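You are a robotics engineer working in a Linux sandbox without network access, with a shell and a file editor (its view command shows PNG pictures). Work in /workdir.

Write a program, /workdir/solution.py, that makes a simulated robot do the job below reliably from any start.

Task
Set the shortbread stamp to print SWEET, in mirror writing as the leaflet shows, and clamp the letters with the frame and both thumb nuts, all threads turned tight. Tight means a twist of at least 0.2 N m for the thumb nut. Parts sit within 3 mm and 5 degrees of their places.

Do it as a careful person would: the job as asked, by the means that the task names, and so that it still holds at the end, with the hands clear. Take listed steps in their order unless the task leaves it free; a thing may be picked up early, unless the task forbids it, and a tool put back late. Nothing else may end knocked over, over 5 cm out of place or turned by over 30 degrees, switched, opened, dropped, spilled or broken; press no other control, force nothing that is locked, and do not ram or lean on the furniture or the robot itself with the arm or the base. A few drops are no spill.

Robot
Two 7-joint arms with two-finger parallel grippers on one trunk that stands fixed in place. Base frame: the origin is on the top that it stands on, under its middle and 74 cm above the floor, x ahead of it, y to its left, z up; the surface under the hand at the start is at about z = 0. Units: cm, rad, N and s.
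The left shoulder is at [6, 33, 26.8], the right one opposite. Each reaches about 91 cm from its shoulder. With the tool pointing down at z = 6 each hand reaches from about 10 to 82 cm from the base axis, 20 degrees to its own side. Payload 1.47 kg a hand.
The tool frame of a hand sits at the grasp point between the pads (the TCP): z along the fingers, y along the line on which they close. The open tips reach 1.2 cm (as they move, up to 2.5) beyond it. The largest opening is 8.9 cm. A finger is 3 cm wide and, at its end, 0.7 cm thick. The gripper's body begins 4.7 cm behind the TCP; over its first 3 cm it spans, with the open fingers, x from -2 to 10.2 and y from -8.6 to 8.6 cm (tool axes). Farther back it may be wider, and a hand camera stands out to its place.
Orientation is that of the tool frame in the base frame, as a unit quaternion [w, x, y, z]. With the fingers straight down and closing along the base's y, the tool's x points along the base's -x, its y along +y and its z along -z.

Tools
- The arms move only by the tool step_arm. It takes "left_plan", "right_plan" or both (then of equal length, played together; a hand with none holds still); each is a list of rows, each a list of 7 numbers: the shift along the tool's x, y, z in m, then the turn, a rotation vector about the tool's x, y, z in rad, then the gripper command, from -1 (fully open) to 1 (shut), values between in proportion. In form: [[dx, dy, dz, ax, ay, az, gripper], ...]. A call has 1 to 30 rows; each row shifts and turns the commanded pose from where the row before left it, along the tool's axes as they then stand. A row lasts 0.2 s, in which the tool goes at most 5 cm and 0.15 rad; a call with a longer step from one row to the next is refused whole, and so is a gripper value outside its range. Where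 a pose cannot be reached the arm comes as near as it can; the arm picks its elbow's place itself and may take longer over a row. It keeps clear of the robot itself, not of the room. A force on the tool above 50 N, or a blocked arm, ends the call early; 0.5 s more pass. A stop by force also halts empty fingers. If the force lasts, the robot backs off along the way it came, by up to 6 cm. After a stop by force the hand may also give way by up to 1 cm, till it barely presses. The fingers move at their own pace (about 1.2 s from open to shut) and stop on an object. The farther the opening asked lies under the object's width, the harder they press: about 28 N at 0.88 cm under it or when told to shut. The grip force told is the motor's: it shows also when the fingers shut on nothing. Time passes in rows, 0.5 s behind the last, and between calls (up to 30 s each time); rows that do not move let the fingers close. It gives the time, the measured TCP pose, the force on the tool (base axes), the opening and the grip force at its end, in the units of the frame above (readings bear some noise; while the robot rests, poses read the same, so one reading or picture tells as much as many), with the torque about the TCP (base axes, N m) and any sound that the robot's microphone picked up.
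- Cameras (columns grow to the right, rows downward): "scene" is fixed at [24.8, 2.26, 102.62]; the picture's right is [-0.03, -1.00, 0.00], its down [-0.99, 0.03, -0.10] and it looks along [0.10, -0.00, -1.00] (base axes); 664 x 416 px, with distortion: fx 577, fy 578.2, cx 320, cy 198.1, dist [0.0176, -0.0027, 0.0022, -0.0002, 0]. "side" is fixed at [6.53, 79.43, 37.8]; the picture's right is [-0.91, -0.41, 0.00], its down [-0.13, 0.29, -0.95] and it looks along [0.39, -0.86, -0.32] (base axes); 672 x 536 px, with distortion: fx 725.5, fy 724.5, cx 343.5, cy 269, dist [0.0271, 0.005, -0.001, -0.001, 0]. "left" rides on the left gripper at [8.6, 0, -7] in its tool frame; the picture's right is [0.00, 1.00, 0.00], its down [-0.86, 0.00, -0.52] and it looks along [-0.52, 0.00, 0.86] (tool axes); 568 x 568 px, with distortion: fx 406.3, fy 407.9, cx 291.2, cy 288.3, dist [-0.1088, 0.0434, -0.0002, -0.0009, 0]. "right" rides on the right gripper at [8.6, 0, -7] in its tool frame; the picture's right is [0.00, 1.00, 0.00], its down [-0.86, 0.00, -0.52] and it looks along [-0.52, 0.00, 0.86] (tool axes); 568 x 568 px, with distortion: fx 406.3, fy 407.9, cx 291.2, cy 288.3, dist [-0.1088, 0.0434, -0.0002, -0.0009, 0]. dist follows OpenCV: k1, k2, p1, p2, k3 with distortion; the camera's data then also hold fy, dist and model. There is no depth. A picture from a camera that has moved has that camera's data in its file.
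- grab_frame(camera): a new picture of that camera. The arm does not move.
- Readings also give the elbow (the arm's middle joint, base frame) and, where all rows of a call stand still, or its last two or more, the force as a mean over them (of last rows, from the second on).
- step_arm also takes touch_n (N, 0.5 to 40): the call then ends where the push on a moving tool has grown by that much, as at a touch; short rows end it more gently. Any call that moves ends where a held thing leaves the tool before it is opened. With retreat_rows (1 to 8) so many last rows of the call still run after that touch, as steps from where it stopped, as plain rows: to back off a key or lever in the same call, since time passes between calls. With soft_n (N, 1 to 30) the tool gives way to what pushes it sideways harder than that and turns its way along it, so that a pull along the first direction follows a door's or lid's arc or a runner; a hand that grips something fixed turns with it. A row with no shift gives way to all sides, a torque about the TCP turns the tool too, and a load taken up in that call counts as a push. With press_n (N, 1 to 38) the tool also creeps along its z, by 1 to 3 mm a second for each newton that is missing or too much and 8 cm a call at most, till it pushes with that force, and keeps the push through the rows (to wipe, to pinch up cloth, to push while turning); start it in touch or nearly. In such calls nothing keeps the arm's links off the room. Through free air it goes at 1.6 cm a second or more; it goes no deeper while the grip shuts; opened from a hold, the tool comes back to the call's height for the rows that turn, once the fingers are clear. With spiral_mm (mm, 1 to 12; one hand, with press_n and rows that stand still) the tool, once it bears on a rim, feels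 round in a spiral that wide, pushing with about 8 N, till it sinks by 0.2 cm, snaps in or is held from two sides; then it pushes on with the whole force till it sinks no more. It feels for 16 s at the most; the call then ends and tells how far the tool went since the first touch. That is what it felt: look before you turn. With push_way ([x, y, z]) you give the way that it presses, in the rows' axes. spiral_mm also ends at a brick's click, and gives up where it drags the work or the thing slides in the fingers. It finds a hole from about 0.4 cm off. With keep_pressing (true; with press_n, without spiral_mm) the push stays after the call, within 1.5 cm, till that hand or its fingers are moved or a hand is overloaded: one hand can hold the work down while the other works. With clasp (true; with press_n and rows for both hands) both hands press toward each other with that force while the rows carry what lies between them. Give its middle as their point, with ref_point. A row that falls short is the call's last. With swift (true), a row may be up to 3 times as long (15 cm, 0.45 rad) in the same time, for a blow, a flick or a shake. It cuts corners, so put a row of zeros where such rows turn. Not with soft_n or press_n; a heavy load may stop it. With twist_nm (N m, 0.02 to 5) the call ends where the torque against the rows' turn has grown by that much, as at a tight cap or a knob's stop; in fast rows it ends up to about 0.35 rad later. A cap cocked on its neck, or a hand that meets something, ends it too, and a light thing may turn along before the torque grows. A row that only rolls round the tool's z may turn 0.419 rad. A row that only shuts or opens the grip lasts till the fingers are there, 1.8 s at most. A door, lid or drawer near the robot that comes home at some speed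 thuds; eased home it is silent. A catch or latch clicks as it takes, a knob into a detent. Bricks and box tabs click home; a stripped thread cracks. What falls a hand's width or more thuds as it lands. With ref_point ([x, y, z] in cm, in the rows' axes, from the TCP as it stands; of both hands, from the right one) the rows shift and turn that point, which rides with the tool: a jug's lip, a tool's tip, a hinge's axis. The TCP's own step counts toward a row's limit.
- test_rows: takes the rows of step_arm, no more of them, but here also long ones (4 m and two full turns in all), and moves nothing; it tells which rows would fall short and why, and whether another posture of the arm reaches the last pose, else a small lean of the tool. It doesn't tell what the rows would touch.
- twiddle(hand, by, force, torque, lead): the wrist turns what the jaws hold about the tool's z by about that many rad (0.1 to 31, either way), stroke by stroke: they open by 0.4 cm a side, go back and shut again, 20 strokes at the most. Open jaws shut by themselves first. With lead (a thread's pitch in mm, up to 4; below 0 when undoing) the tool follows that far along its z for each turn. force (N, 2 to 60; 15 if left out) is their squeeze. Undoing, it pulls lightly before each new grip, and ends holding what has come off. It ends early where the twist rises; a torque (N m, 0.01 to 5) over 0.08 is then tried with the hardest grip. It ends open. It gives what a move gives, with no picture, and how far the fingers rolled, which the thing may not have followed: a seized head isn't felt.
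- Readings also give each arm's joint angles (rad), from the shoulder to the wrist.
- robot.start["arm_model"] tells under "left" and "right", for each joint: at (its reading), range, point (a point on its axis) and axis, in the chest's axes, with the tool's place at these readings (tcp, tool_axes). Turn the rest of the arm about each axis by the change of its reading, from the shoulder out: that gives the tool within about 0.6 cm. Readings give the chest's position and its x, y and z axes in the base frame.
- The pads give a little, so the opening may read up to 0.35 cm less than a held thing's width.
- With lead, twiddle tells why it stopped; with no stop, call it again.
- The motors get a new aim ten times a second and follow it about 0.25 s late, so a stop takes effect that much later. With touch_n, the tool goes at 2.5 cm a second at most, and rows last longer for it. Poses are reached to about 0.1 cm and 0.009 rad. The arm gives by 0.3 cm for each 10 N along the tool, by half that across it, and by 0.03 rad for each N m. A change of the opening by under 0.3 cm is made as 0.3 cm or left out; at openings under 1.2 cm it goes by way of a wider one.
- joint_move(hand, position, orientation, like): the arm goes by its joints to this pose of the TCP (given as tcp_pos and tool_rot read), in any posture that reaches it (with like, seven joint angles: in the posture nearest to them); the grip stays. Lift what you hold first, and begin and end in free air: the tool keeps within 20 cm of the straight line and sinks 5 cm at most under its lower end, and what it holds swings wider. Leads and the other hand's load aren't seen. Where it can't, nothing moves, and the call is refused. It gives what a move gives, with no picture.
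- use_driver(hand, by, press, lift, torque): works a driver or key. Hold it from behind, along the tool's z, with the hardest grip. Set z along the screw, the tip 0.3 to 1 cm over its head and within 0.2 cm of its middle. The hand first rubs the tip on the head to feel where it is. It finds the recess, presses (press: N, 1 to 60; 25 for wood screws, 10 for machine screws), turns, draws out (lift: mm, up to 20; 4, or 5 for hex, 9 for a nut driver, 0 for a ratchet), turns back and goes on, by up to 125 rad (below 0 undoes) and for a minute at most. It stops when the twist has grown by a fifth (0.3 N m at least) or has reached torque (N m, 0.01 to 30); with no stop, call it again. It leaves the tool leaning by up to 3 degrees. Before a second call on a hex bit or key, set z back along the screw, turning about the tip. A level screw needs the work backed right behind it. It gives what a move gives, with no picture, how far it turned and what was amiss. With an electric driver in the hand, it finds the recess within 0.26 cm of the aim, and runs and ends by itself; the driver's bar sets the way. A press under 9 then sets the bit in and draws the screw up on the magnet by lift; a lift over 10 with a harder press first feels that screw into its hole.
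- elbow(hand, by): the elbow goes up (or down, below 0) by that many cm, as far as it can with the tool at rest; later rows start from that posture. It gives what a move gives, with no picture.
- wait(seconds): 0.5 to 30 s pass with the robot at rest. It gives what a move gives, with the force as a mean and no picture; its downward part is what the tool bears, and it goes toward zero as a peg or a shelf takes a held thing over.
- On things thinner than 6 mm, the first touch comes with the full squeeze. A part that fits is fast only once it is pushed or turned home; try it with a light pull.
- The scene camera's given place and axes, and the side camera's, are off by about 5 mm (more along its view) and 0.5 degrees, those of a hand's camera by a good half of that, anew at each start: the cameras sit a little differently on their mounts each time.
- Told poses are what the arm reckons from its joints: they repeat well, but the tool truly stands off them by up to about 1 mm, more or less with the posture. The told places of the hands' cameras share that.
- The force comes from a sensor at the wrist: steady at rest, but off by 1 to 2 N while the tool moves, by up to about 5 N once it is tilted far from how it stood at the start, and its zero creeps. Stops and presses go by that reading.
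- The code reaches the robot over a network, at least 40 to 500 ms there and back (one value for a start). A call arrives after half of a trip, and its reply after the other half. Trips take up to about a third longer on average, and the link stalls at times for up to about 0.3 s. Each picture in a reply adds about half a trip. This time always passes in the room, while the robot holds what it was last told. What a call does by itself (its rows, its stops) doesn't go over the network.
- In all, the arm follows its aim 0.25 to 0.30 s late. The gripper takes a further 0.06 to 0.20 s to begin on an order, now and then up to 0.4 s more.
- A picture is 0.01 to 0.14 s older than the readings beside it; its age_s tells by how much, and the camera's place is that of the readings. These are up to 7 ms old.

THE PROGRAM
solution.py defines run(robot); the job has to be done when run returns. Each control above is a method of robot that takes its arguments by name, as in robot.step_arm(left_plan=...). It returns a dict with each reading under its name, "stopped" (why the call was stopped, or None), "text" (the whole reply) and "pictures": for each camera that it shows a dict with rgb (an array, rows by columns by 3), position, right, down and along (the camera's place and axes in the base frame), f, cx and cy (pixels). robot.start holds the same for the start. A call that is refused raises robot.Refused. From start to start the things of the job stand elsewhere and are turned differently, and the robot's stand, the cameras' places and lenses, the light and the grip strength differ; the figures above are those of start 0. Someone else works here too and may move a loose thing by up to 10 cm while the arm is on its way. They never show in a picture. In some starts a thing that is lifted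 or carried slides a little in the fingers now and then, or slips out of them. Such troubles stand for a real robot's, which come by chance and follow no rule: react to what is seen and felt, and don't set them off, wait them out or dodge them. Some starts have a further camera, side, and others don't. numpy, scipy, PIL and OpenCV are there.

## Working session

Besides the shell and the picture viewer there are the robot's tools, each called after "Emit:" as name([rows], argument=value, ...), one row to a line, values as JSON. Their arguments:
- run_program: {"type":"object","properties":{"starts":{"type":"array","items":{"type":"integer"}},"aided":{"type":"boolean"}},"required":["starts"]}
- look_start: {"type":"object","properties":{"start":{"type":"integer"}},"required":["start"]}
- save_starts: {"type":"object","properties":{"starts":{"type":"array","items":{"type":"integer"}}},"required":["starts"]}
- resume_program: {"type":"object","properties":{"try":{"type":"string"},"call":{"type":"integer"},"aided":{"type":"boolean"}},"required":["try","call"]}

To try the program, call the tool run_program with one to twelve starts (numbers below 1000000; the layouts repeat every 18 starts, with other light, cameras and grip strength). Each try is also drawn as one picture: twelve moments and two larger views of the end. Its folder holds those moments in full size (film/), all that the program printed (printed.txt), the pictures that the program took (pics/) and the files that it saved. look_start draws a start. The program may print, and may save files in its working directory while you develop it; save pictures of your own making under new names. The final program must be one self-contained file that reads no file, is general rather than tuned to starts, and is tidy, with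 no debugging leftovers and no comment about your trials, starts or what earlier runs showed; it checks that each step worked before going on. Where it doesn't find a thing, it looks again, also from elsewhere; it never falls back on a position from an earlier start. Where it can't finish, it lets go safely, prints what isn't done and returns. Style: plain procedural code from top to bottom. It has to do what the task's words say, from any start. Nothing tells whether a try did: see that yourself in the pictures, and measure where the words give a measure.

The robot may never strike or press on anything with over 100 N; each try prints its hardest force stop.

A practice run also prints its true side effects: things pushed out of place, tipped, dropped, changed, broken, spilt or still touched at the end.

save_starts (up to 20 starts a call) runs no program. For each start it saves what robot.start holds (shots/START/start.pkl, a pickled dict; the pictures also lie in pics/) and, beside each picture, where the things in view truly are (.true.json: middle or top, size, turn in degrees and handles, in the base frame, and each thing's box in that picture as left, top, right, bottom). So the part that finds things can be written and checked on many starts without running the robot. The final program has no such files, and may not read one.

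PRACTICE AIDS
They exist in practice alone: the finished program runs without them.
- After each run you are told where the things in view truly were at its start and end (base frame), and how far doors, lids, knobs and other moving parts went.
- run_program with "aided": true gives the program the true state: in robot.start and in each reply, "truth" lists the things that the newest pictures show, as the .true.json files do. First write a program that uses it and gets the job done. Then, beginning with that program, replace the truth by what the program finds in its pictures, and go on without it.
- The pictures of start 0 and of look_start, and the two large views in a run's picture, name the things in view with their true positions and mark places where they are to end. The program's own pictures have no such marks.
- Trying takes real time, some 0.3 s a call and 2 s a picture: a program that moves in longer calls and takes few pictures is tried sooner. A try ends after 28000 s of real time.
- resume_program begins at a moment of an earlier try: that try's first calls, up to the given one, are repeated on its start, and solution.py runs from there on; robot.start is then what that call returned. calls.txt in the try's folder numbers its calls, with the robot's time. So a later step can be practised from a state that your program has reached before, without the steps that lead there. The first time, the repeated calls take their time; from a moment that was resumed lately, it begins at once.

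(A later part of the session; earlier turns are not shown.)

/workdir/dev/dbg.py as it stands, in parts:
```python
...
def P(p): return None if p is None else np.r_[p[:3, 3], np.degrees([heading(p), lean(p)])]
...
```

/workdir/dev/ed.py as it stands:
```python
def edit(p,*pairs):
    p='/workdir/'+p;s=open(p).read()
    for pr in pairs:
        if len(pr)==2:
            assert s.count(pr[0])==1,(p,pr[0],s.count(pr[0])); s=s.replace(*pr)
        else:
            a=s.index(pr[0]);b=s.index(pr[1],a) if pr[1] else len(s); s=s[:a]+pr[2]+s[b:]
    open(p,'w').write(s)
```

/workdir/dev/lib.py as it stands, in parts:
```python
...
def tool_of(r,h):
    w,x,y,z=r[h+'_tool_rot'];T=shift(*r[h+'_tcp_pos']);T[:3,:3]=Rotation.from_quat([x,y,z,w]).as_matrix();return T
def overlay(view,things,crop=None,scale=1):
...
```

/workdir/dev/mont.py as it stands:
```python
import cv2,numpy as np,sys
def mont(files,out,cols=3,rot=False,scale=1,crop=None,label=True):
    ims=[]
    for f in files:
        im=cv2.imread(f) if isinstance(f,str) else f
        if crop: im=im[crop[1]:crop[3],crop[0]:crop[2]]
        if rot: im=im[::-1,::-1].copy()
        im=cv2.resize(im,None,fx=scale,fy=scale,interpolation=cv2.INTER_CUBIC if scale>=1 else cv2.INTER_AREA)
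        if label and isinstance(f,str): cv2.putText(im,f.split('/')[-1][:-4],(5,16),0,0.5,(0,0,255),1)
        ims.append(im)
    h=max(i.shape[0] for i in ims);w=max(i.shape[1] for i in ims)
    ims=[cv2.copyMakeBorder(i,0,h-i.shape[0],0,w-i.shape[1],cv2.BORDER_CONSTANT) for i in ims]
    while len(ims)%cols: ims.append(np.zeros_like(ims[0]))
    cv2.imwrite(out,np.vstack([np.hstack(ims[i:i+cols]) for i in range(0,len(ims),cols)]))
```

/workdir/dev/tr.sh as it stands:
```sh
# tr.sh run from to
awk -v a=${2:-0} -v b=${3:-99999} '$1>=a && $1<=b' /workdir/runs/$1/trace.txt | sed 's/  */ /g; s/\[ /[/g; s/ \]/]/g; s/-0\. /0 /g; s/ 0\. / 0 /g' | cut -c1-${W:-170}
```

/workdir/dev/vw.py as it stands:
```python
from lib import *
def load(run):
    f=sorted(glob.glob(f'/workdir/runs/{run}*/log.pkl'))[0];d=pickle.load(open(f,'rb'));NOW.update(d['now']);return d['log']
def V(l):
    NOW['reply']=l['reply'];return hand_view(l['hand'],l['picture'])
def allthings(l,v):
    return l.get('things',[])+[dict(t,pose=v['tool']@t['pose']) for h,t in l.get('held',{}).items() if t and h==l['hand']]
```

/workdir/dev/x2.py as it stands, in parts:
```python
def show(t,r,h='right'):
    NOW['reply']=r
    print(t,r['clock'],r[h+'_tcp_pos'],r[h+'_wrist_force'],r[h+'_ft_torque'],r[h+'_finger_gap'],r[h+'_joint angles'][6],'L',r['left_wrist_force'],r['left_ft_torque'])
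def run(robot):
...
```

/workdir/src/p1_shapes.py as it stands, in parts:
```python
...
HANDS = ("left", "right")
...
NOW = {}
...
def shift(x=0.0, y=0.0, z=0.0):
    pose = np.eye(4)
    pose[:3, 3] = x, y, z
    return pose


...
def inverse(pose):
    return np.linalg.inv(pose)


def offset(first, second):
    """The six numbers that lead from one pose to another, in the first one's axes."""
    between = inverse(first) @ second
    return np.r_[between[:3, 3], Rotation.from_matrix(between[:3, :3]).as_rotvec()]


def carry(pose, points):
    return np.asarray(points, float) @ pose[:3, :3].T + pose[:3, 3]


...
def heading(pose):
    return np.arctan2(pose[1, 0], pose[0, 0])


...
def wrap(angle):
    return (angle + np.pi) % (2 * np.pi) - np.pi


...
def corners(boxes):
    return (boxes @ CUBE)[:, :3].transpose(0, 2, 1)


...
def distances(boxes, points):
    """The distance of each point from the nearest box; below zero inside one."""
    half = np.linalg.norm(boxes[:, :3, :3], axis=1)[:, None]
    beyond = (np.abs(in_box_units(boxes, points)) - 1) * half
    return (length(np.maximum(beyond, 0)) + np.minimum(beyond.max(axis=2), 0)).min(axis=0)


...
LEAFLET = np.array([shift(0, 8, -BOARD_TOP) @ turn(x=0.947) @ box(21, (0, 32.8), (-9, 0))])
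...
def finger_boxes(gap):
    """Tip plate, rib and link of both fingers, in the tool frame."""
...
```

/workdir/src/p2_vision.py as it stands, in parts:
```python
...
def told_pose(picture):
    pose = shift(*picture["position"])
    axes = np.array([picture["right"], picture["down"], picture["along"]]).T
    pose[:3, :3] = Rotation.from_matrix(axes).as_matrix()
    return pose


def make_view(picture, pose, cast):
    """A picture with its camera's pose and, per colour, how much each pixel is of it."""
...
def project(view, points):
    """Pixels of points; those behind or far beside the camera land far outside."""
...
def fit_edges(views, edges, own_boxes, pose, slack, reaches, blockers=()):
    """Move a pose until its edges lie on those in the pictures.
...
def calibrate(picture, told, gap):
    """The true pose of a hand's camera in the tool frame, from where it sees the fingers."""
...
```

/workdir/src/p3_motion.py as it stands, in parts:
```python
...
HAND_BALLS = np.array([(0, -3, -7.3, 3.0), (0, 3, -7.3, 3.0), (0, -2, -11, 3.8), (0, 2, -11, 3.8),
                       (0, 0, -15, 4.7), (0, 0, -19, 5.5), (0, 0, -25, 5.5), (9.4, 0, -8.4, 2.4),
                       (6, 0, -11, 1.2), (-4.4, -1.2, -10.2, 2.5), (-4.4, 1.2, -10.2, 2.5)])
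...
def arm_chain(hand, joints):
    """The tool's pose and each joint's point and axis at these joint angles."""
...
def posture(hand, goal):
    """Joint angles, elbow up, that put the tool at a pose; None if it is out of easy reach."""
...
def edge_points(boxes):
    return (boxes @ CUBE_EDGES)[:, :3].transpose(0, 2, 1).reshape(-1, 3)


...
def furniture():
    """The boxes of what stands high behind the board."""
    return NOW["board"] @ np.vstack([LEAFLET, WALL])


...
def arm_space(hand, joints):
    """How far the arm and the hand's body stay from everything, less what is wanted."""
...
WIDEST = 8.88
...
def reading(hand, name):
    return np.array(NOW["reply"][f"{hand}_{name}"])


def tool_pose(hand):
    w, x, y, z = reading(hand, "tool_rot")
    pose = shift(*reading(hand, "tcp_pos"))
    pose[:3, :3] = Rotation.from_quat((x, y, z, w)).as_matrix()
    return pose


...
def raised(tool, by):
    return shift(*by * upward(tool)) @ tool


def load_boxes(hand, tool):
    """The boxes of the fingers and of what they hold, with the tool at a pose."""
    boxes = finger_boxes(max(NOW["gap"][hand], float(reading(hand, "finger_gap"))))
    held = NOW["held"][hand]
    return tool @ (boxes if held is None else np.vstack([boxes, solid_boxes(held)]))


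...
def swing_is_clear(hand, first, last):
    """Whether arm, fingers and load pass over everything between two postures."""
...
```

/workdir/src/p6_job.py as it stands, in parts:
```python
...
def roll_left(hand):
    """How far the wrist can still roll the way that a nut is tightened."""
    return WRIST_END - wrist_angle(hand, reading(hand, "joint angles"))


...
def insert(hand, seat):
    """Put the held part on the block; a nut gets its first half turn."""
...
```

```bash
cd /workdir && cat src/p2_vision.py; cat dev/lib.py; cat dev/v1.py
```

```text
# ------------------------------------------------------------------ pictures

# Typical (log red/green, log blue/green) of each colour, once the cast is taken out.
CHROMA = {
    "teal": [(-0.38, -0.04)],
    "wood": [(0.25, -0.37), (0.3, -0.45)],
    "grey": [(0.04, -0.04), (0.0, -0.19)],
    "red": [(0.85, -0.12), (1.05, -0.3), (0.7, -0.2)],
    "blue": [(-0.5, 0.4), (-0.2, 0.32), (-0.05, 0.19)],
    "yellow": [(0.26, -0.9), (0.33, -1.25), (0.13, -0.66)],
    "green": [(-0.58, -0.52), (-0.35, -0.68), (-0.19, -0.56), (-0.38, -0.38)],
    "orange": [(0.56, -0.58), (0.68, -0.78)],
    "purple": [(0.35, 0.55), (0.2, 0.42)],
}


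def chroma_of(rgb):
    logs = np.log(cv2.GaussianBlur(rgb.astype(np.float32), (0, 0), 0.7) + 6)
    return logs[..., ::2] - logs[..., 1:2]


def colour_cast(picture):
    """How a camera shifts the colours, judged by the wooden top."""
    away = chroma_of(picture["rgb"])[::3, ::3].reshape(-1, 2) - CHROMA["wood"][0]
    cast = np.zeros(2)
    for radius in (0.2, 0.12, 0.08):
        near = length(away - cast) < radius
        if near.sum() > 300:
            cast = np.median(away[near], axis=0)
    return cast


def told_pose(picture):
    pose = shift(*picture["position"])
    axes = np.array([picture["right"], picture["down"], picture["along"]]).T
    pose[:3, :3] = Rotation.from_matrix(axes).as_matrix()
    return pose


def make_view(picture, pose, cast):
    """A picture with its camera's pose and, per colour, how much each pixel is of it."""
    chroma = chroma_of(picture["rgb"]) - np.float32(cast)
    away = {name: np.min([length(chroma - np.float32(one)) for one in typical], axis=0)
            for name, typical in CHROMA.items()}
    nearest, second = np.sort(list(away.values()), axis=0)[:2]
    masks = {name: np.clip(0.5 + (np.where(own > nearest, nearest, second) - own) / 0.25, 0, 1)
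             for name, own in away.items()}
    return {"pose": pose, "back": inverse(pose), "masks": masks,
            "rgb": cv2.GaussianBlur(picture["rgb"].astype(np.float32), (0, 0), 0.6),
            "focal": np.array([picture["f"], picture.get("fy", picture["f"])]),
            "centre": np.array([picture["cx"], picture["cy"]]),
            "dist": np.array(picture.get("dist", np.zeros(5)), float),
            "size": np.array(nearest.shape[::-1]), "free": np.ones_like(nearest)}


def project(view, points):
    """Pixels of points; those behind or far beside the camera land far outside."""
    local = carry(view["back"], points)
    plane = np.clip(local[..., :2] / np.maximum(local[..., 2:], 0.5), -8, 8)
    x, y = plane[..., 0], plane[..., 1]
    k1, k2, p1, p2, k3 = view["dist"]
    r2 = np.minimum(x * x + y * y, 1.5)
    radial = 1 + r2 * (k1 + r2 * (k2 + r2 * k3))
    bent = np.stack([x * radial + 2 * p1 * x * y + p2 * (r2 + 2 * x * x),
                     y * radial + p1 * (r2 + 2 * y * y) + 2 * p2 * x * y], axis=-1)
    return bent * view["focal"] + view["centre"]


def at_height(view, pixel, z):
    """The point at height z that is seen at this pixel."""
    (fx, fy), (cx, cy) = view["focal"], view["centre"]
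    lens = np.array([[fx, 0, cx], [0, fy, cy], [0, 0, 1]])
    x, y = cv2.undistortPoints(np.array([[pixel]], float), lens, view["dist"]).ravel()
    eye, way = view["pose"][:3, 3], view["pose"][:3, :3] @ (x, y, 1)
    return eye + way * (z - eye[2]) / min(way[2], -0.05)


def read(image, pixels, how=cv2.INTER_LINEAR):
    """An image's values at a list or a grid of pixels; zero outside it."""
    grid = np.float32(pixels if pixels.ndim == 3 else pixels[None])
    values = cv2.remap(image, grid, None, how)
    return values if pixels.ndim == 3 else values[0]


def paint(canvas, solids, value):
    """Fill the convex outline of each group of pixels."""
    for pixels in np.int32(np.round(np.asarray(solids) * 16)):
        cv2.fillConvexPoly(canvas, cv2.convexHull(pixels), value, cv2.LINE_8, 4)


def covered(view, boxes, grow):
    """The mask of these boxes in a view, grown by so many pixels."""
    canvas = np.zeros(view["free"].shape, np.uint8)
    paint(canvas, project(view, corners(boxes)), 1)
    return np.float32(cv2.dilate(canvas, np.ones((2 * grow + 1, 2 * grow + 1), np.uint8)))


# ----------------------------------------------------- fitting shapes by edges

def find_edges(view, edges, pose, blockers, reach):
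    """Look for each visible edge sample within reach pixels to either side.

    Gives how far off each is found, whether it is found at all, and how its
    pixel moves with the six numbers of a nudge of the pose.
    """
    points = carry(pose, edges[:, :3])
    pixels = project(view, points)
    seen = (read(view["free"], pixels) > 0.99) & ((pixels > 5) & (pixels < view["size"] - 6)).all(1)
    if len(blockers):
        seen &= ~hidden(blockers, view["pose"][:3, 3], points)
    if not seen.any():
        return np.zeros(0), np.zeros(0, bool), np.zeros((0, 6))
    edges, points, pixels = edges[seen], points[seen], pixels[seen]
    slope = (project(view, points[:, None] + 0.01 * pose[:3, :3].T) - pixels[:, None]) / 0.01
    along = np.einsum("na,nap->np", edges[:, 3:6], slope)
    along /= length(along)[:, None] + 1e-9
    across = along[:, ::-1] * (-1, 1)
    pull = np.einsum("nap,np->na", slope, across)

    steps = np.arange(-reach - 1, reach + 1.1, 0.5)
    path = pixels[:, None] + steps[:, None] * across[:, None]
    profile = sum(read(view["rgb"], np.clip(path + side * along[:, None], 2, view["size"] - 3),
                       cv2.INTER_CUBIC) for side in (-1, 0, 1)) / 3
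    change = profile[:, 2:] - profile[:, :-2]
    brighter = np.sign((pull * edges[:, 6:]).sum(axis=1))[:, None]
    strength = length(change)
    before, here, after = strength[:, :-2], strength[:, 1:-1], strength[:, 2:]
    peak = (here >= before) & (here >= after) & (change[:, 1:-1].sum(axis=2) * brighter >= 0)
    merit = peak * np.minimum(here, 25) * np.exp(-0.5 * (steps[2:-2] / reach) ** 2)
    best = np.arange(len(merit)), merit.argmax(axis=1)
    fine = (before - after)[best] / (2 * (before - 2 * here + after)[best] - 1e-6)
    miss = steps[2:-2][best[1]] + 0.5 * np.clip(fine, -1, 1)
    found = peak[best] & (here[best] > 3.5)
    return miss, found, np.hstack([pull, np.cross(edges[:, :3], pull)])


def fit_edges(views, edges, own_boxes, pose, slack, reaches, blockers=()):
    """Move a pose until its edges lie on those in the pictures.

    slack tells how far it may be off in each of its six numbers. Gives the pose,
    the share of the visible edge samples that fit, and how many those are.
    """
    start = pose
    for reach in reaches:
        solids = np.array([*(pose @ part for part in own_boxes), *blockers])
        results = [find_edges(view, edges, pose, solids, reach) for view in views]
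        miss, found, jacobian = (np.concatenate(part) for part in zip(*results))
        prior = np.diag((reach / 2 / np.array(slack)) ** 2)
        step, gone = np.zeros(6), offset(start, pose)
        for width in (1.0, 0.6, 0.4, 0.25, 0.25):
            weight = found / (1 + ((miss - jacobian @ step) / (width * reach)) ** 2) ** 2
            step = np.linalg.solve(jacobian.T * weight @ jacobian + prior,
                                   jacobian.T @ (weight * miss) - prior @ gone)
        pose = pose @ nudge(step)
    good = int((found & (np.abs(miss - jacobian @ step) < 0.9)).sum())
    return pose, good / max(len(miss), 1), good


def calibrate(picture, told, gap):
    """The true pose of a hand's camera in the tool frame, from where it sees the fingers."""
    view = make_view(picture, np.eye(4), (0, 0))
    edges = moved_edges(inverse(told), finger_edges(gap))
    slack = (0.5, 0.5, 0.5, 0.005, 0.005, 0.005)
    fits = [fit_edges([view], edges, (), shift(x, y), slack, (16, 8, 4, 2, 2))
            for x, y in itertools.product((-0.35, 0, 0.35), repeat=2)]
    pose, share, _ = max(fits, key=lambda fit: fit[1])
    return told @ inverse(pose), share


# -------------------------------------------- fitting tiles and nuts by colour

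NUT_RINGS = np.array([ring(radius, z, 16)[:, :3] for radius, z in
                      ((NUT_RADIUS, NUT_HALF), (0.31, NUT_HALF), (NUT_RADIUS + 0.02, -NUT_HALF))])
# The ways in which a tile can rest on a level top: upright, on its four sides, on its letter.
RESTS = [np.eye(4), turn(y=np.pi / 2), turn(y=-np.pi / 2),
         turn(x=1.75), turn(x=-1.75), turn(x=np.pi)]
ANY_WAY = np.eye(6)
ON_THE_LEVEL = ANY_WAY[[0, 1, 5]]
LAYERS = (255 * np.eye(4)).tolist()


def over(plate, point, margin=0.0):
    """Whether a point lies within the outline of the block or the frame."""
    return (np.abs(carry(inverse(plate["pose"]), point)[:2]) < np.add((9.5, 2.5), margin)).all()


def cut_out(view, colour, point, others):
    """The part of a view around a point: its tones, its mask of a colour, and which pixels count.

    Pixels that the fingers or other things may cover do not.
    """
    scale = view["focal"][0] / max(carry(view["back"], point)[2], 5.0)
    pitch = max(1.0, scale / 16)
    side = int(5.6 * scale / pitch)
    origin = project(view, point) - pitch * side / 2
    grid = origin + pitch * np.stack(np.meshgrid(np.arange(side), np.arange(side)), axis=-1)
    mask = read(view["masks"][colour], grid)
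    tones = np.log(read(view["rgb"], grid).mean(axis=2) + 10)
    patch = {"view": view, "origin": origin, "pitch": pitch, "mask": mask, "tones": tones,
             "counts": read(view["free"], grid), "sunk to": -np.inf}
    for other in others:
        if other["kind"] in COLOUR:
            if length(other["pose"][:3, 3] - point) > 8:
                continue
            cover = draw(patch, other["kind"], other["pose"]).sum(axis=2).clip(0, 1)
        elif over(other, point):
            if other["kind"] == "block" or "seat" in other:
                patch["sunk to"] = max(patch["sunk to"], other["pose"][2, 3])
            continue
        else:
            cover = read(covered(view, other["pose"] @ BOXES[other["kind"]], 0), grid)
        cover = cv2.dilate(cover, np.ones((3, 3)))
        patch["counts"] *= 1 - (cover if COLOUR.get(other["kind"]) == colour else cover * (1 - mask))
    return patch


def draw(patch, kind, pose):
    """A thing as a patch would show it, in four layers.

    Three hold its coloured faces, by their direction. The last holds what may be
    of any colour: a tile's letter, or a nut's shiny side.
    """
    view, side = patch["view"], len(patch["mask"])
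    canvas = np.zeros((4 * side, 4 * side, 4), np.uint8)
    eye = carry(inverse(pose), view["pose"][:3, 3])
    if kind == "nut":
        points = carry(pose, NUT_RINGS * (1, 1, np.sign(eye[2])))
    else:
        points = corners(pose @ BOXES[kind])
    points[..., 2] = np.maximum(points[..., 2], patch["sunk to"])
    solids = (project(view, points) - patch["origin"]) / patch["pitch"] * 4 + 1.5
    if kind == "nut":
        shapes = [(np.vstack(solids[::2]), 3), (solids[0], 2), (solids[1], 0)]
    else:
        shapes = [(solid[CUBE[axis] * (eye[axis] + 1e-9) > 0], axis)
                  for solid in solids[:2] for axis in np.argsort(np.abs(eye))]
        shapes += [(stroke, 3) for stroke in solids[2:]]
        if eye[2] < 0:
            shapes = shapes[6:] + shapes[3:6] + shapes[:3]
    for pixels, layer in shapes:
        paint(canvas, [pixels], LAYERS[layer])
    return np.float32(cv2.resize(canvas, (side, side), interpolation=cv2.INTER_AREA)) / 255


def compare(patch, kind, pose):
    """Per pixel: how the drawn outline misses the colour, and how the tones vary within a face."""
    layers = cv2.GaussianBlur(draw(patch, kind, pose), (0, 0), 0.8)
    whole = layers.sum(axis=2)
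    near = cv2.dilate(whole, np.ones((7, 7))) * patch["counts"]
    outline = (whole - layers[..., 3] - patch["mask"] * (1 - layers[..., 3])) * near
    # Blur lets a colour's mask grow or shrink a little all round.
    border = 4 * whole * (1 - whole) * near
    outline -= border * np.clip((border * outline).sum() / ((border ** 2).sum() + 1), -0.4, 0.3)
    inside = patch["counts"] * np.clip(5 * whole - 4, 0, 1)
    faces, tones = (layers * inside[..., None]).reshape(-1, 4), (patch["tones"] * inside).ravel()
    even = faces @ np.linalg.solve(faces.T @ faces + 0.01 * np.eye(4), faces.T @ tones)
    shading = 1.5 * (even - tones).reshape(inside.shape)
    return np.dstack([outline, shading]), (whole * patch["counts"]).sum()


def differences(patches, kind, pose, blur):
    return np.concatenate([cv2.GaussianBlur(compare(patch, kind, pose)[0], (0, 0), blur).ravel()
                           for patch in patches])


def misfit(patches, kind, pose):
    """How badly a thing at this pose explains the patches: 0 is perfect, 1 not at all."""
    errors, areas = zip(*(compare(patch, kind, pose) for patch in patches))
    return (1 + sum((error ** 2).sum() for error in errors)) / (1 + sum(areas))


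def fit_colour(patches, kind, pose, ways, blurs=(1.5, 1.5, 1.0, 1.0, 0.5)):
    """Move a pose until the drawn thing matches the patches.

    ways lists the shifts and turns that are allowed, each as six numbers in base axes.
    """
    for blur in blurs:
        probes = 0.04 * np.hstack([ways[:, :3] @ pose[:3, :3], ways[:, 3:] @ pose[:3, :3]])
        error = differences(patches, kind, pose, blur)
        jacobian = np.array([differences(patches, kind, pose @ nudge(probe), blur)
                             - differences(patches, kind, pose @ nudge(-probe), blur)
                             for probe in probes]).T / 2
        step = np.linalg.solve(jacobian.T @ jacobian + 0.03 * np.eye(len(ways)), -jacobian.T @ error)
        pose = pose @ nudge(step @ probes)
    return pose


def underside(kind, pose):
    """The height of a thing's lowest point."""
    return corners(pose @ BOXES[kind])[..., 2].min()


def guesses(patch, kind, point, floors):
    """Poses in which the thing may rest near a point, each slid onto the patch's colour."""
    if kind == "nut":
        tilts = (np.pi / 2, 0.4) if len(floors) > 1 else (np.pi / 2,)
        attitudes = [np.eye(4)] + [turn(z=angle) @ turn(x=tilt) for angle in angles(8) for tilt in tilts]
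    else:
        attitudes = [turn(z=angle) @ rest for rest in RESTS for angle in angles(20)]
    view, margin = patch["view"], len(patch["mask"]) // 5
    seen = np.pad((2 * patch["mask"] - 1) * patch["counts"], margin)
    poses = []
    for attitude in attitudes:
        height = -underside(kind, attitude)
        pose = shift(*at_height(view, project(view, point), floors[0] + height)) @ attitude
        match = cv2.matchTemplate(seen, draw(patch, kind, pose)[..., :3].sum(axis=2), cv2.TM_CCORR)
        slide = np.array(cv2.minMaxLoc(cv2.GaussianBlur(match, (0, 0), 1.5))[3]) - margin
        pixel = project(view, point) + slide * patch["pitch"]
        poses += [shift(*at_height(view, pixel, floor + height)) @ attitude for floor in floors]
    return poses


def doubt(fit):
    """A fit's misfit, and more for a tilted nut, whose shiny side fits nearly anything."""
    return fit["misfit"] + 0.08 * lean(fit["pose"]) * (fit["kind"] == "nut")


def identify(views, colour, point, floors, others, hints=()):
    """The tile or nut of this colour near a point, resting about at one of these heights.

    hints are things that it may well be.
    """
    patches = [cut_out(view, colour, point, others) for view in views]
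    ways = ANY_WAY if len(views) > 1 else ON_THE_LEVEL
    fits = []
    for kind in (kind for kind in COLOUR if COLOUR[kind] == colour):
        starts = []
        for pose in sorted(guesses(patches[0], kind, point, floors),
                           key=lambda pose: misfit(patches, kind, pose)):
            if all(length(offset(pose, other)[3:]) > 0.35 for other in starts):
                starts.append(pose)
            if len(starts) == (3 if kind == "nut" else 8):
                break
        for pose in starts + [hint["pose"] for hint in hints if hint["kind"] == kind]:
            pose = fit_colour(patches, kind, pose, ways)
            if kind == "nut":
                twins = [pose if pose[2, 2] > 0 else pose @ turn(x=np.pi)]
            else:
                twins = [pose, pose @ turn(z=np.pi)]
            fits += [{"kind": kind, "pose": twin, "misfit": misfit(patches, kind, twin)}
                     for twin in twins]
    fits.sort(key=doubt)
    for fit in fits[:3]:
        fit["pose"] = fit_colour(patches, fit["kind"], fit["pose"], ways, (1.0, 0.5, 0.5))
        fit["misfit"] = misfit(patches, fit["kind"], fit["pose"])
    return min(fits[:3], key=doubt)
import glob,pickle,json,time,sys
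exec(''.join(open(f).read() for f in sorted(glob.glob('/workdir/src/p*.py'))))
from mont import mont
np.set_printoptions(suppress=True,precision=3,linewidth=200)
def tool_of(r,h):
    w,x,y,z=r[h+'_tool_rot'];T=shift(*r[h+'_tcp_pos']);T[:3,:3]=Rotation.from_quat([x,y,z,w]).as_matrix();return T
def overlay(view,things,crop=None,scale=1):
    im=np.uint8(view['rgb'].clip(0,255))[:,:,::-1]
    o=np.zeros(2)
    if crop is not None:
        c,r=crop;o=np.round(project(view,c))-r
        im=cv2.warpAffine(im,np.float32([[1,0,-o[0]],[0,1,-o[1]]]),(2*r,2*r))
    im=cv2.resize(im,None,fx=scale,fy=scale,interpolation=cv2.INTER_CUBIC)
    for t in things:
        k,T=t['kind'],t['pose'];X=carry(T,EDGES[k][:,:3])
        if k in STROKES: X=np.vstack([X]+[carry(T,line((*a,1.4),(*b,1.4),4)[:,:3]) for s in STROKES[k] for a,b in zip(s,s[1:])])
        X=X[~hidden(T@BOXES[k],view['pose'][:3,3],X)]
        for u in (project(view,X)-o+.5)*scale-.5: cv2.circle(im,(int(round(u[0])),int(round(u[1]))),1 if scale>2 else 0,(255,0,255),-1)
    return im
from vw import *
L=load(sys.argv[1]); ims=[]
for i in map(int,sys.argv[2:]):
    l=L[i]; v=V(l); ts=allthings(l,v)
    h=l['held'][l['hand']]
    c=(v['tool']@h['pose'])[:3,3] if h else carry(v['tool'],(0,0,5))
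    ims.append(overlay(v,ts,(c,75),3))
mont(ims,'m1.png',cols=3)
```

```bash
cd /workdir/dev && cat > t20.py <<'E'
from vw import *
L=load('015_start9'); ims=[]
for i in (41,42,43):
    l=L[i]; v=V(l); ims.append(overlay(v,allthings(L[i+ (i==41)*2+(i==42)],v)))
    print([ (t['name'],t.get('middle',t.get('top')),t.get('turn')) if 'name' in t else t for t in l['truth'] if 'frame' in str(t)])
mont(ims,'m1.png',cols=3)
E
python t20.py
```

```text
[('letter frame', None, None)]
[('letter frame', None, None)]
[('letter frame', None, None)]
```

View /workdir/dev/m1.png

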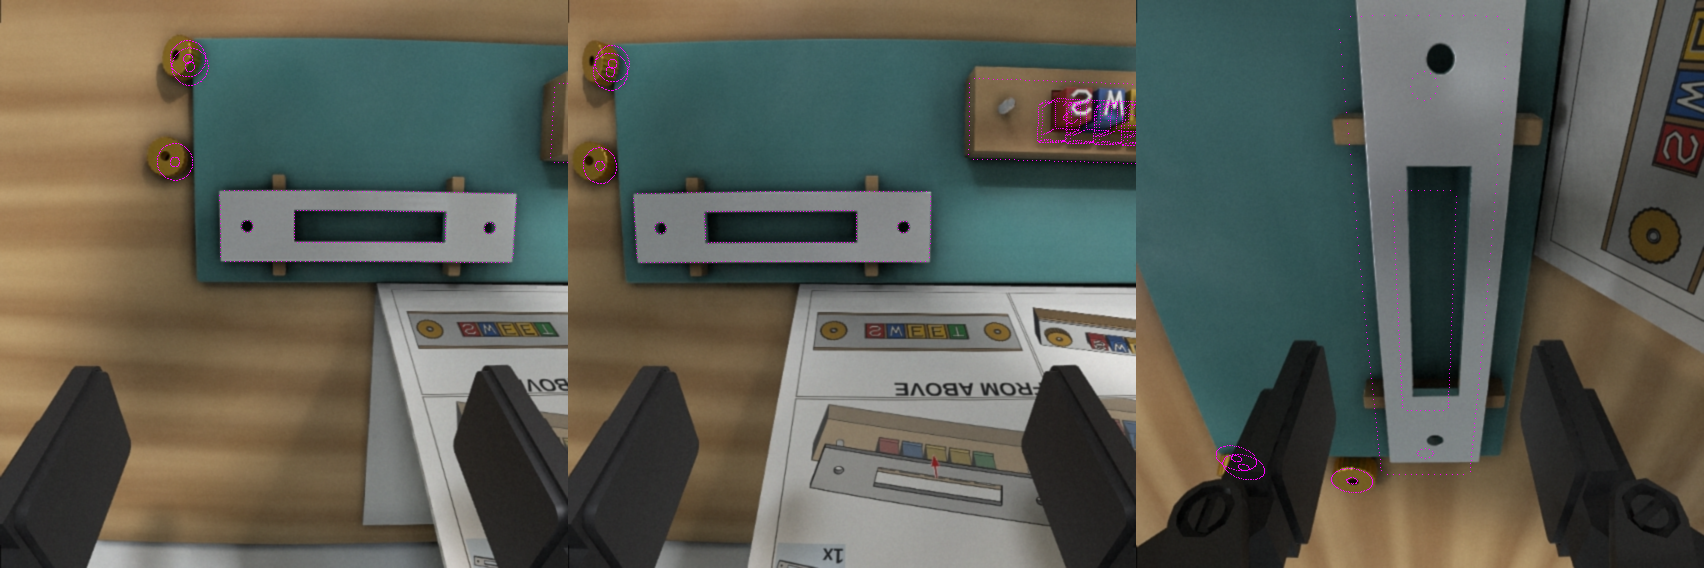

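```bash
cd /workdir/dev && cat > t21.py <<'E'
from vw import *
import os
for r in sorted(glob.glob('/workdir/runs/01[45]_*')):
    d=pickle.load(open(r+'/log.pkl','rb'))['now']
    print(os.path.basename(r),*[(offset(d['told mount'][h],d['mount'][h])*(1,1,1,57.3,57.3,57.3)).round(2).tolist()+[round(d['mount fit'][h],2)] for h in HANDS])
L=load('015_start9'); print([t for t in L[43]['truth'] if 'frame' in t['name']])
E
python t21.py; ls ../shots | wc -l; ls *.py | tr '\n' ' '
```

```text
014_start0 [0.02, 0.17, 0.47, -0.03, 0.06, 0.2, 1.0] [-0.37, 0.08, -0.07, 0.04, -0.02, -0.01, 1.0]
014_start1 [0.01, 0.07, 0.23, -0.04, -0.16, -0.24, 1.0] [-0.2, 0.14, 0.38, 0.06, -0.11, 0.27, 1.0]
014_start16 [0.18, -0.02, 0.22, 0.1, 0.03, 0.44, 0.99] [0.28, 0.1, -0.4, 0.04, -0.01, -0.1, 0.99]
014_start2 [0.43, 0.19, -0.19, 0.14, 0.09, -0.15, 0.98] [0.14, -0.18, 0.23, 0.11, 0.06, 0.06, 1.0]
014_start3 [-0.1, 0.42, -0.67, -0.02, 0.24, 0.38, 0.97] [-0.2, 0.07, 0.03, 0.04, 0.01, -0.07, 0.98]
014_start6 [0.4, 0.05, 0.67, 0.1, 0.06, -0.07, 1.0] [-0.22, 0.29, -0.36, -0.01, 0.03, 0.11, 0.97]
015_start10 [0.08, -0.13, -0.18, 0.01, -0.0, -0.09, 0.99] [0.05, 0.1, 0.1, 0.01, -0.11, -0.31, 0.99]
015_start11 [0.1, -0.31, 0.54, 0.1, 0.0, -0.08, 0.97] [0.25, -0.16, 0.4, 0.1, -0.08, -0.04, 0.98]
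015_start12 [0.0, -0.02, -0.06, 0.13, -0.01, 0.07, 1.0] [-0.27, -0.16, 0.23, 0.08, -0.11, 0.06, 0.99]
015_start13 [-0.13, 0.1, 0.16, 0.17, -0.14, -0.09, 0.97] [-0.04, -0.1, -0.34, 0.04, 0.06, -0.08, 0.98]
015_start14 [0.18, -0.04, -0.14, 0.13, -0.03, 0.16, 1.0] [0.21, 0.03, 0.31, 0.04, 0.01, 0.03, 1.0]
015_start15 [0.23, -0.13, -0.1, 0.08, -0.07, -0.17, 0.99] [0.1, 0.17, -0.39, 0.02, -0.19, -0.19, 1.0]
015_start17 [-0.29, -0.29, -0.02, 0.07, 0.09, 0.25, 1.0] [-0.4, 0.19, 0.21, 0.06, 0.02, 0.14, 0.98]
015_start4 [0.07, 0.36, -0.1, 0.08, 0.25, 0.39, 0.96] [-0.01, 0.22, 0.14, -0.05, 0.11, 0.27, 1.0]
015_start5 [-0.03, 0.14, -0.42, 0.06, -0.11, -0.12, 0.99] [-0.28, 0.01, 0.3, -0.0, -0.02, 0.02, 0.95]
015_start7 [0.06, 0.07, 0.21, 0.14, 0.13, -0.14, 0.97] [-0.06, -0.35, 0.29, 0.12, -0.14, -0.26, 0.98]
015_start8 [0.55, -0.06, 0.88, 0.17, -0.06, -0.16, 1.0] [-0.03, -0.01, -0.28, 0.06, -0.0, 0.25, 0.97]
015_start9 [0.08, 0.24, 0.3, 0.03, -0.1, -0.11, 0.99] [0.0, -0.0, 0.0, 0.0, -0.0, 0.0, 0.6]
[{'name': 'letter frame', 'centre': [44.5, -6.5, 2.3], 'size': [19.0, 4.4, 0.5], 'yaw': -90.0, 'tilt': 0, 'foot_top_z': [2.0, 2.5]}]
36
base0.py cam.py col.py d5.py d7.py dbg.py e1.py e2.py e3.py ed.py fing.py fit0.py kin0.py lay.py lib.py mont.py rs.py t1.py t10.py t11.py t12.py t2.py t20.py t21.py t3.py t4.py t5.py t6.py t7.py t8.py t9.py tdim.py v1.py v2.py vw.py x1.py x2.py 
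```

```bash
cd /workdir/dev && cat > e1.py <<'E'
from ed import edit
edit('src/p2_vision.py',
('''    fits = [fit_edges([view], edges, (), shift(x, y), slack, (16, 8, 4, 2, 2))
            for x, y in itertools.product((-0.35, 0, 0.35), repeat=2)]
    pose, share, _ = max(fits, key=lambda fit: fit[1])
    return told @ inverse(pose), share
''','''    aside, fits = np.linspace(-1.05, 1.05, 7), []
    for start in sorted(itertools.product(aside, aside, (-1, 0, 1)), key=length):
        fits.append(fit_edges([view], edges, (), shift(*start), slack, (16, 8, 4, 2, 2)))
        pose, share, _ = max(fits, key=lambda fit: fit[2])
        if len(fits) >= 9 and share > 0.93:
            break
    return told @ inverse(pose), share
'''))
E
python e1.py; cat > t22.py <<'E'
from vw import *
L=load('015_start9')
for i,l in enumerate(L):
    if l['hand']=='right' and l['reply']['right_finger_gap']>8.5 and i<50:
        t=time.time();m,s=calibrate(l['picture'],NOW['told mount']['right'],l['reply']['right_finger_gap'])
        print(i,offset(NOW['told mount']['right'],m)*(1,1,1,57.3,57.3,57.3),s,time.time()-t)
for f in sorted(glob.glob('/workdir/shots/*/start.pkl')):
    s=pickle.load(open(f,'rb'));o=[]
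    for h in HANDS:
        told=inverse(tool_of(s,h))@told_pose(s['pictures'][h]);m,sh=calibrate(s['pictures'][h],told,8.88);o+=[offset(told,m)[:3].round(2),round(sh,2)]
    print(f.split('/')[-2],*o)
E
python t22.py
```

```text
3 [-0.097  0.123  1.208  0.028 -0.042  0.132] 1.0 0.6585524082183838
4 [-0.104  0.123  1.209  0.031 -0.019  0.122] 1.0 0.6123068332672119
41 [-0.101  0.121  1.212  0.006 -0.031  0.128] 0.9782608695652174 0.5913076400756836
42 [-0.105  0.122  1.21   0.019 -0.019  0.112] 0.9855072463768116 0.40534329414367676
47 [-0.102  0.12   1.211  0.011 -0.023  0.126] 0.9927536231884058 0.4322540760040283
48 [-0.104  0.122  1.209  0.017 -0.02   0.123] 0.9565217391304348 0.4395740032196045
0 [0.01 0.17 0.47] 1.0 [-0.37  0.07 -0.07] 1.0
1 [0.   0.07 0.22] 1.0 [-0.2   0.14  0.36] 1.0
10 [ 0.08 -0.14 -0.19] 0.99 [0.04 0.09 0.08] 0.99
11 [ 0.09 -0.31  0.54] 0.97 [ 0.24 -0.16  0.4 ] 0.98
113 [-0.22  0.2  -0.11] 0.99 [-0.12  0.02 -0.57] 1.0
12 [-0.   -0.02 -0.04] 1.0 [-0.28 -0.16  0.24] 0.99
13 [-0.13  0.1   0.16] 0.97 [-0.05 -0.11 -0.34] 0.98
132 [ 0.14 -0.16 -0.13] 1.0 [-0.11 -0.31 -0.55] 1.0
14 [ 0.17 -0.04 -0.14] 1.0 [0.2  0.03 0.31] 1.0
15 [ 0.23 -0.13 -0.08] 0.99 [ 0.1   0.17 -0.38] 1.0
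151 [-0.17  0.1  -0.01] 0.97 [-0.05 -0.24 -0.48] 0.99
16 [ 0.18 -0.02  0.22] 0.99 [ 0.27  0.09 -0.4 ] 0.99
17 [-0.29 -0.29 -0.  ] 1.0 [-0.4   0.19  0.23] 0.99
170 [ 0.1   0.21 -0.2 ] 0.99 [-0.08  0.06 -0.35] 0.99
18 [-0.07 -0.17 -0.24] 0.94 [-0.25 -0.04 -0.75] 0.99
189 [-0.03 -0.14 -0.14] 0.99 [-0.07  0.03 -0.04] 1.0
2 [ 0.43  0.19 -0.2 ] 0.99 [ 0.14 -0.19  0.21] 1.0
208 [0.18 0.53 0.53] 1.0 [ 0.3  -0.31  0.03] 1.0
227 [ 0.15  0.08 -0.21] 1.0 [0.03 0.17 0.22] 1.0
246 [ 0.06  0.13 -0.01] 1.0 [-0.44  0.28  0.06] 0.97
265 [ 0.15  0.12 -0.33] 1.0 [-0.21  0.22 -0.22] 1.0
284 [-0.09  0.18  0.4 ] 0.97 [-0.07  0.15  0.24] 1.0
3 [-0.1   0.42 -0.67] 0.97 [-0.2   0.06  0.03] 0.98
303 [-0.07 -0.03  0.04] 1.0 [-0.15 -0.13  0.48] 1.0
322 [-0.06  0.14 -0.03] 1.0 [-0.08 -0.32 -0.35] 0.99
341 [ 0.05 -0.09  0.48] 0.99 [-0.24  0.12  0.14] 1.0
37 [ 0.24 -0.01  0.15] 0.97 [-0.25  0.26 -0.41] 0.96
4 [ 0.07  0.36 -0.09] 0.96 [-0.01  0.22  0.16] 1.0
5 [-0.03  0.14 -0.42] 0.99 [-0.28  0.01  0.3 ] 0.95
56 [0.19 0.1  0.2 ] 1.0 [ 0.08 -0.13  0.3 ] 0.99
6 [0.4  0.06 0.7 ] 1.0 [-0.22  0.29 -0.33] 0.96
7 [0.06 0.07 0.2 ] 0.97 [-0.06 -0.35  0.27] 0.98
75 [-0.18  0.1   0.9 ] 0.97 [0.11 0.18 0.27] 0.99
8 [ 0.56 -0.07  0.9 ] 0.99 [-0.03 -0.01 -0.28] 0.97
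9 [0.07 0.24 0.32] 0.99 [-0.1   0.12  1.23] 0.99
94 [ 0.04  0.01 -0.04] 0.99 [-0.14  0.09  0.11] 0.95
```

```bash
cd /workdir && W=200 sh dev/tr.sh 015_start9 60 470 | grep -v "track\|check_hold"; cd dev; cat > moved.py <<'E'
from vw import *
# when did the things that should stay put move?
for run in sys.argv[1:]:
    L=load(run); last={}
    for i,l in enumerate(L):
        for t in l['truth'] or []:
            n=t['name']
            if not any(k in n for k in ('leaflet','board',' A',' L','A ','L ')): continue
            v=np.r_[t['centre'],t.get('yaw') or 0]
            if n in last and (np.abs(v-last[n][1])>(.12,.12,.12,1.5)).any(): print(run,n,'between',last[n][0],L[last[n][0]]['reply']['clock'],'and',i,l['reply']['clock'],v-last[n][1])
            last[n]=(i,v)
E
python moved.py 015_start9 015_start5 015_start12 015_start17 014_start3
```

```text
82.5 inspect_plate #6 block [37.25 15.01 3.15 -90.13 0.33]
95.6 find #8 S [33.5 27.7 2.2 18.8 0.] 0.16 True 
107.0 sight #9 [-0.02 0.07 0 0 0 0.26]
115.2 take left S gap 1.79 26.8 [-0.8 0 2.38] q7 0.506
128.4 > ['feel_in'] step_arm pressed
132.0 feel_in True [-0.04 0.08 -0.02 0.09 -0.11 -0.01]
149.0 find #12 S [37.4 11.1 3.9 89.1 0.7] 0.11 False [0.08 -0.01 0.12]
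167.8 find #14 W [35.9 47.5 2.2 -16.4 0.] 0.12 True 
178.8 sight #15 [0.01 -0.03 0 0 0 0.08]
186.8 take left W gap 1.79 24.7 [-0.8 0 2.38] q7 2.403
200.5 feel_in True [0 0.03 -0.03 0.08 0.11 -0.11]
217.0 find #18 W [37.3 13. 3.9 -89.2 0.5] 0.14 False [0. 0.02 0.11]
228.0 find #20 E [30.1 17.6 0.8 -178.2 90.] 0.03 True 
243.6 sight #21 [0. -0.04 -0.01 -0.24 0 0.]
251.6 take right E gap 1.79 22.8 [-1.25 0 2.48] q7 -1.745
270.4 put_down right [28.28 15.1 1.4 89.96 0.]
283.9 find #24 E [28.2 14.7 1.4 89.7 0.] 0.07 True 
296.6 sight #25 [-0.08 0.02 0 0 0 -0.97]
304.8 take left E gap 1.79 26.5 [-0.8 0 2.38] q7 -0.888
321.0 feel_in True [-0.02 0.02 0.01 0 -0.13 0.32]
337.6 find #28 E [37.3 15. 3.7 -89.7 2.3] 0.14 False [0.02 0.05 -0.02]
359.9 find #30 E [41.5 45.7 2.2 77.6 0.] 0.11 True 
375.6 sight #31 [-0.02 0.03 0 0 0 0.66]
383.7 take left E gap 1.79 25.0 [-0.8 0 2.38] q7 -2.101
399.2 > ['feel_in'] step_arm pressed
402.7 feel_in True [-0.01 0.03 -0.09 -0.07 -0.27 0.25]
419.3 find #34 E [37.3 16.9 3.7 -89.5 3.5] 0.11 False [0.03 0.01 -0.06]
434.6 find #36 T [44.3 16.3 2.2 84.6 0.] 0.11 True 
445.1 sight #37 [-0.07 -0.02 0 0. 0 -0.2]
453.4 take left T gap 1.79 24.8 [-0.8 0 2.38] q7 -1.241
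469.3 feel_in True [0.01 -0.04 -0.04 0.14 0.11 -0.2]
015_start9 stamp leaflet between 28 337.6 and 29 356.2 [ 0.3  0.3  0.  -1. ]
015_start5 stamp leaflet between 11 127.5 and 12 141.2 [ 0.3  0.3  0.  -1. ]
015_start5 stamp leaflet between 23 261.7 and 24 276.6 [0.5 0.3 0.  0. ]
015_start12 stamp leaflet between 28 319.7 and 29 340.4 [ 0.3  0.2  0.  -1. ]
015_start17 stamp leaflet between 40 514.5 and 41 532.4 [ 0.5 -0.3  0.   1. ]
014_start3 stamp leaflet between 51 452.5 and 52 469.5 [ 0.4  0.3  0.  -1. ]
```

```bash
cd /workdir/dev; cat > t23.py <<'E'
from vw import *
for run,i in (('015_start9',28),('015_start5',11),('015_start5',23),('015_start12',28),('015_start17',40),('014_start3',51)):
    L=load(run); print(run,[ (t['centre'],t['size'],t['yaw'],t.get('tilt')) for t in L[i]['truth'] if 'leaflet' in t['name']], NOW['board'][:3,3],np.degrees(heading(NOW['board'])))
    for l in L[i:i+3]:
        h=l['hand'];r=l['reply'];NOW['reply']=r;NOW['things']=l['things'];T=tool_pose(h)
        print('  ',r['clock'],h,l['tag'],T[:3,3],T[:3,2],r[h+'_joint angles'],'fing',distances(furniture(),edge_points(T@finger_boxes(8.88))).min().round(2),'arm',arm_space(h,reading(h,'joint angles')).round(2))
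    print('  ',[c.strip() for c in open(f'/workdir/runs/{run}/calls.txt') if L[i]['reply']['clock']<=float(c.split()[1])<=L[i+1]['reply']['clock']])
E
python t23.py
```

```text
015_start9 [([57.9, 15.0, 13.3], [42.0, 19.3, 26.5], -90.0, 0)] [40.275 15.094  0.8  ] -90.03891279871101
   337.6 left find/inspect [42.53 20.82 12.92] [-0.388  0.002 -0.922] [0.293, 0.15, -0.03, 2.129, 0.11, 1.25, -2.934] fing 10.36 arm 6.74
   356.2 left find/inspect [46.69 39.7  11.37] [-0.39  -0.002 -0.921] [-0.131, 0.269, -0.005, 2.018, -0.052, 1.253, 3.033] fing 6.1 arm 2.85
   359.9 left find/inspect [46.76 51.58 11.31] [-0.39  -0.002 -0.921] [-0.354, 0.358, -0.007, 1.895, -0.141, 1.271, 2.85] fing 9.35 arm 6.3
   ['148 337.6 s wait', '149 337.8 s grab_frame', '150 345.2 s step_arm', '151 352.8 s joint_move', '152 354.9 s step_arm', '153 356.2 s wait']
015_start5 [([62.9, 20.0, 13.3], [42.0, 19.3, 26.5], -90.0, 0)] [45.326 19.922  0.8  ] -89.92450822999223
   127.5 left find/inspect [50.3  31.08 11.32] [-0.39   0.    -0.921] [-0.141, 0.37, 0.197, 1.88, -0.051, 1.299, -3.063] fing 7.21 arm 3.57
   141.2 left find/inspect [50.27 43.21 11.35] [-0.39   0.001 -0.921] [-0.141, 0.393, -0.054, 1.84, -0.058, 1.306, 2.969] fing 7.27 arm 3.64
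   151.2 left take/sight [44.23 37.27  8.07] [-0.004  0.004 -1.   ] [-0.108, -0.017, -0.002, 2.539, -0.007, 0.621, 2.873] fing 9.46 arm 8.35
   ['53 127.5 s wait', '54 127.6 s grab_frame', '55 130.5 s step_arm', '56 138.1 s joint_move', '57 140.1 s step_arm', '58 141.2 s wait']
015_start5 [([63.2, 20.3, 13.3], [42.0, 19.3, 26.5], -91.0, 0)] [45.326 19.922  0.8  ] -89.92450822999223
   261.7 left find/inspect [53.03 21.72 11.31] [-0.386  0.    -0.922] [0.216, 0.48, -0.019, 1.703, 0.086, 1.347, -2.981] fing 5.0 arm 1.39
   276.6 left find/inspect [53.04 33.75 11.3 ] [-0.392  0.002 -0.92 ] [0.225, 0.466, -0.279, 1.749, 0.105, 1.349, 3.046] fing 4.98 arm 1.28
   295.5 left take/sight [47.09 27.56  8.07] [-0.004 -0.002 -1.   ] [0.051, 0.07, 0.08, 2.435, -0.005, 0.641, -2.899] fing 7.32 arm 8.27
   ['121 261.7 s wait', '122 261.8 s grab_frame', '123 264.3 s step_arm', '124 271.9 s joint_move', '125 275.5 s step_arm', '126 276.6 s wait']
015_start12 [([63.3, 13.1, 13.3], [42.0, 19.3, 26.5], -90.0, 0)] [45.631 13.131  0.8  ] -90.52887232541792
   319.7 left find/inspect [45.81 15.04 12.93] [-0.386  0.002 -0.922] [0.351, 0.297, 0.003, 1.93, 0.136, 1.29, -2.848] fing 12.04 arm 8.39
   340.4 left find/inspect [55.96 45.96 10.56] [-0.392  0.    -0.92 ] [-0.187, 0.604, -0.038, 1.531, -0.066, 1.401, 2.943] fing 4.52 arm 2.64
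   343.3 left find/inspect [56.   58.01 10.53] [-0.392  0.    -0.92 ] [-0.394, 0.742, -0.005, 1.306, -0.152, 1.47, 2.786] fing 14.73 arm 2.69
   ['148 319.7 s wait', '149 319.9 s grab_frame', '150 327.8 s step_arm', '151 335.2 s joint_move', '152 339.2 s step_arm', '153 340.4 s wait']
015_start17 [([62.9, -20.0, 13.3], [42.0, 19.3, 26.5], -90.0, 0)] [ 45.197 -19.949   0.8  ] -90.00247796269262
   514.5 right find/inspect [ 45.31 -11.57  12.97] [-0.392 -0.002 -0.92 ] [0.387, 0.326, 0.037, 1.89, 0.154, 1.3, -2.789] fing 12.14 arm 8.46
   532.4 right find/inspect_plate [ 54.51 -46.63  19.83] [-0.392 -0.002 -0.92 ] [-0.175, 0.473, -0.07, 1.466, -0.065, 1.595, 2.909] fing 8.7 arm 3.36
   536.1 right find/inspect_plate [ 54.5  -36.62  19.86] [-0.392 -0.002 -0.92 ] [0.019, 0.421, -0.099, 1.545, 0.007, 1.581, 3.06] fing 8.71 arm 3.35
   ['216 514.5 s wait', '217 514.9 s grab_frame', '218 523.6 s step_arm', '219 531.0 s joint_move', '220 532.4 s wait']
014_start3 [([63.2, 12.8, 13.3], [42.0, 19.3, 26.5], -91.0, 0)] [45.485 12.897  0.8  ] -90.74963182820245
   452.5 left find/inspect [43.24 10.3  13.06] [-0.366 -0.13  -0.922] [0.382, 0.227, 0.035, 2.037, 0.283, 1.187, -2.532] fing 12.7 arm 10.5
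   469.5 left find/inspect [55.68 52.31 10.59] [-0.369 -0.126 -0.921] [-0.22, 0.679, -0.201, 1.419, 0.099, 1.456, 3.044] fing 10.48 arm 3.67
   472.0 left find/inspect [51.7  63.64 10.53] [-0.369 -0.126 -0.921] [-0.52, 0.728, -0.049, 1.328, -0.058, 1.477, 2.932] fing 16.21 arm 7.78
   ['237 452.5 s wait', '238 452.5 s grab_frame', '239 457.6 s step_arm', '240 464.5 s joint_move', '241 468.4 s step_arm', '242 469.5 s wait']
```

```bash
cd /workdir/dev; cat > t23.py <<'E'
from vw import *
for run,i in (('015_start9',28),('015_start5',11),('015_start5',23),('015_start12',28),('015_start17',40),('014_start3',51)):
    L=load(run);h=L[i]['hand'];P=[]
    for l in L[i:i+2][::-1]:
        NOW['reply']=l['reply'];P.insert(0,tool_pose(h))
    NOW['things']=L[i+1]['things'];NOW['gap'][h]=WIDEST;NOW['held']=dict.fromkeys(HANDS)
    for level in (6.5, 8, 10, 13, 17, 22, 28):
        ends = [raised(end, max(0, level - corners(load_boxes(h, end))[..., 2].min())) for end in P]
        first,last=(posture(h,e) for e in ends)
        w=reading(h,'joint angles')[6];first[6]=w+wrap(first[6]-w)
        if swing_is_clear(h,first,last): break
    def cl(q):
        T=arm_chain(h,q)[0];d=distances(furniture(),carry(T,HAND_BALLS[:,:3]))-HAND_BALLS[:,3];return round(d.min(),2),int(d.argmin()),round(distances(furniture(),edge_points(T@finger_boxes(WIDEST))).min(),2)
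    Q=np.linspace(first,last,60)
    print(run,level,'lin',min(cl(q) for q in Q),min(cl(q)[2] for q in Q),'atstart',min(cl(np.r_[first[:6],q[6]]) for q in Q),'atend',min(cl(np.r_[last[:6],q[6]]) for q in Q))
E
python t23.py
```

```text
015_start9 13 lin (np.float64(1.07), 7, np.float64(8.59)) 1.47 atstart (np.float64(3.61), 7, np.float64(11.41)) atend (np.float64(0.75), 7, np.float64(9.39))
015_start5 13 lin (np.float64(1.07), 7, np.float64(8.66)) 2.21 atstart (np.float64(1.36), 7, np.float64(8.99)) atend (np.float64(1.56), 7, np.float64(9.98))
015_start5 17 lin (np.float64(1.21), 7, np.float64(8.77)) 2.33 atstart (np.float64(1.53), 7, np.float64(9.13)) atend (np.float64(1.46), 7, np.float64(9.04))
015_start12 17 lin (np.float64(1.54), 7, np.float64(8.36)) 1.52 atstart (np.float64(7.66), 7, np.float64(15.48)) atend (np.float64(3.69), 6, np.float64(6.07))
015_start17 17 lin (np.float64(1.58), 7, np.float64(8.44)) 1.52 atstart (np.float64(7.65), 7, np.float64(15.3)) atend (np.float64(1.99), 7, np.float64(10.71))
014_start3 17 lin (np.float64(1.49), 7, np.float64(7.61)) 1.16 atstart (np.float64(9.78), 7, np.float64(17.38)) atend (np.float64(4.64), 6, np.float64(7.58))
```

```bash
cd /workdir/dev; cat > t24.py <<'E'
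from vw import *
L=load('014_start0');s=pickle.load(open('/workdir/shots/0/start.pkl','rb'));NOW['reply']=s;ims=[]
for c in ('side','scene'):
    p=s['pictures'][c];v=make_view(p,told_pose(p),(0,0));k=2
    im=cv2.resize(p['rgb'][:,:,::-1],None,fx=k,fy=k,interpolation=cv2.INTER_CUBIC);im=np.uint8(255*(im/255.)**.7)
    for h in HANDS:
        for b in HAND_BALLS:
            X=carry(tool_pose(h),b[:3]);u=project(v,X)*k;r=b[3]*v['focal'][0]/carry(v['back'],X)[2]*k
            cv2.circle(im,(int(u[0]),int(u[1])),int(r),(255,0,255),1)
    for u in project(v,edge_points(NOW['board']@LEAFLET))*k: cv2.circle(im,(int(u[0]),int(u[1])),2,(0,0,255),-1)
    ims.append(im[:830])
cv2.imwrite('m1.png',np.hstack([ims[0][:,:1000],ims[1][:,250:1050]]))
E
python t24.py
```

```text
(no output)
```

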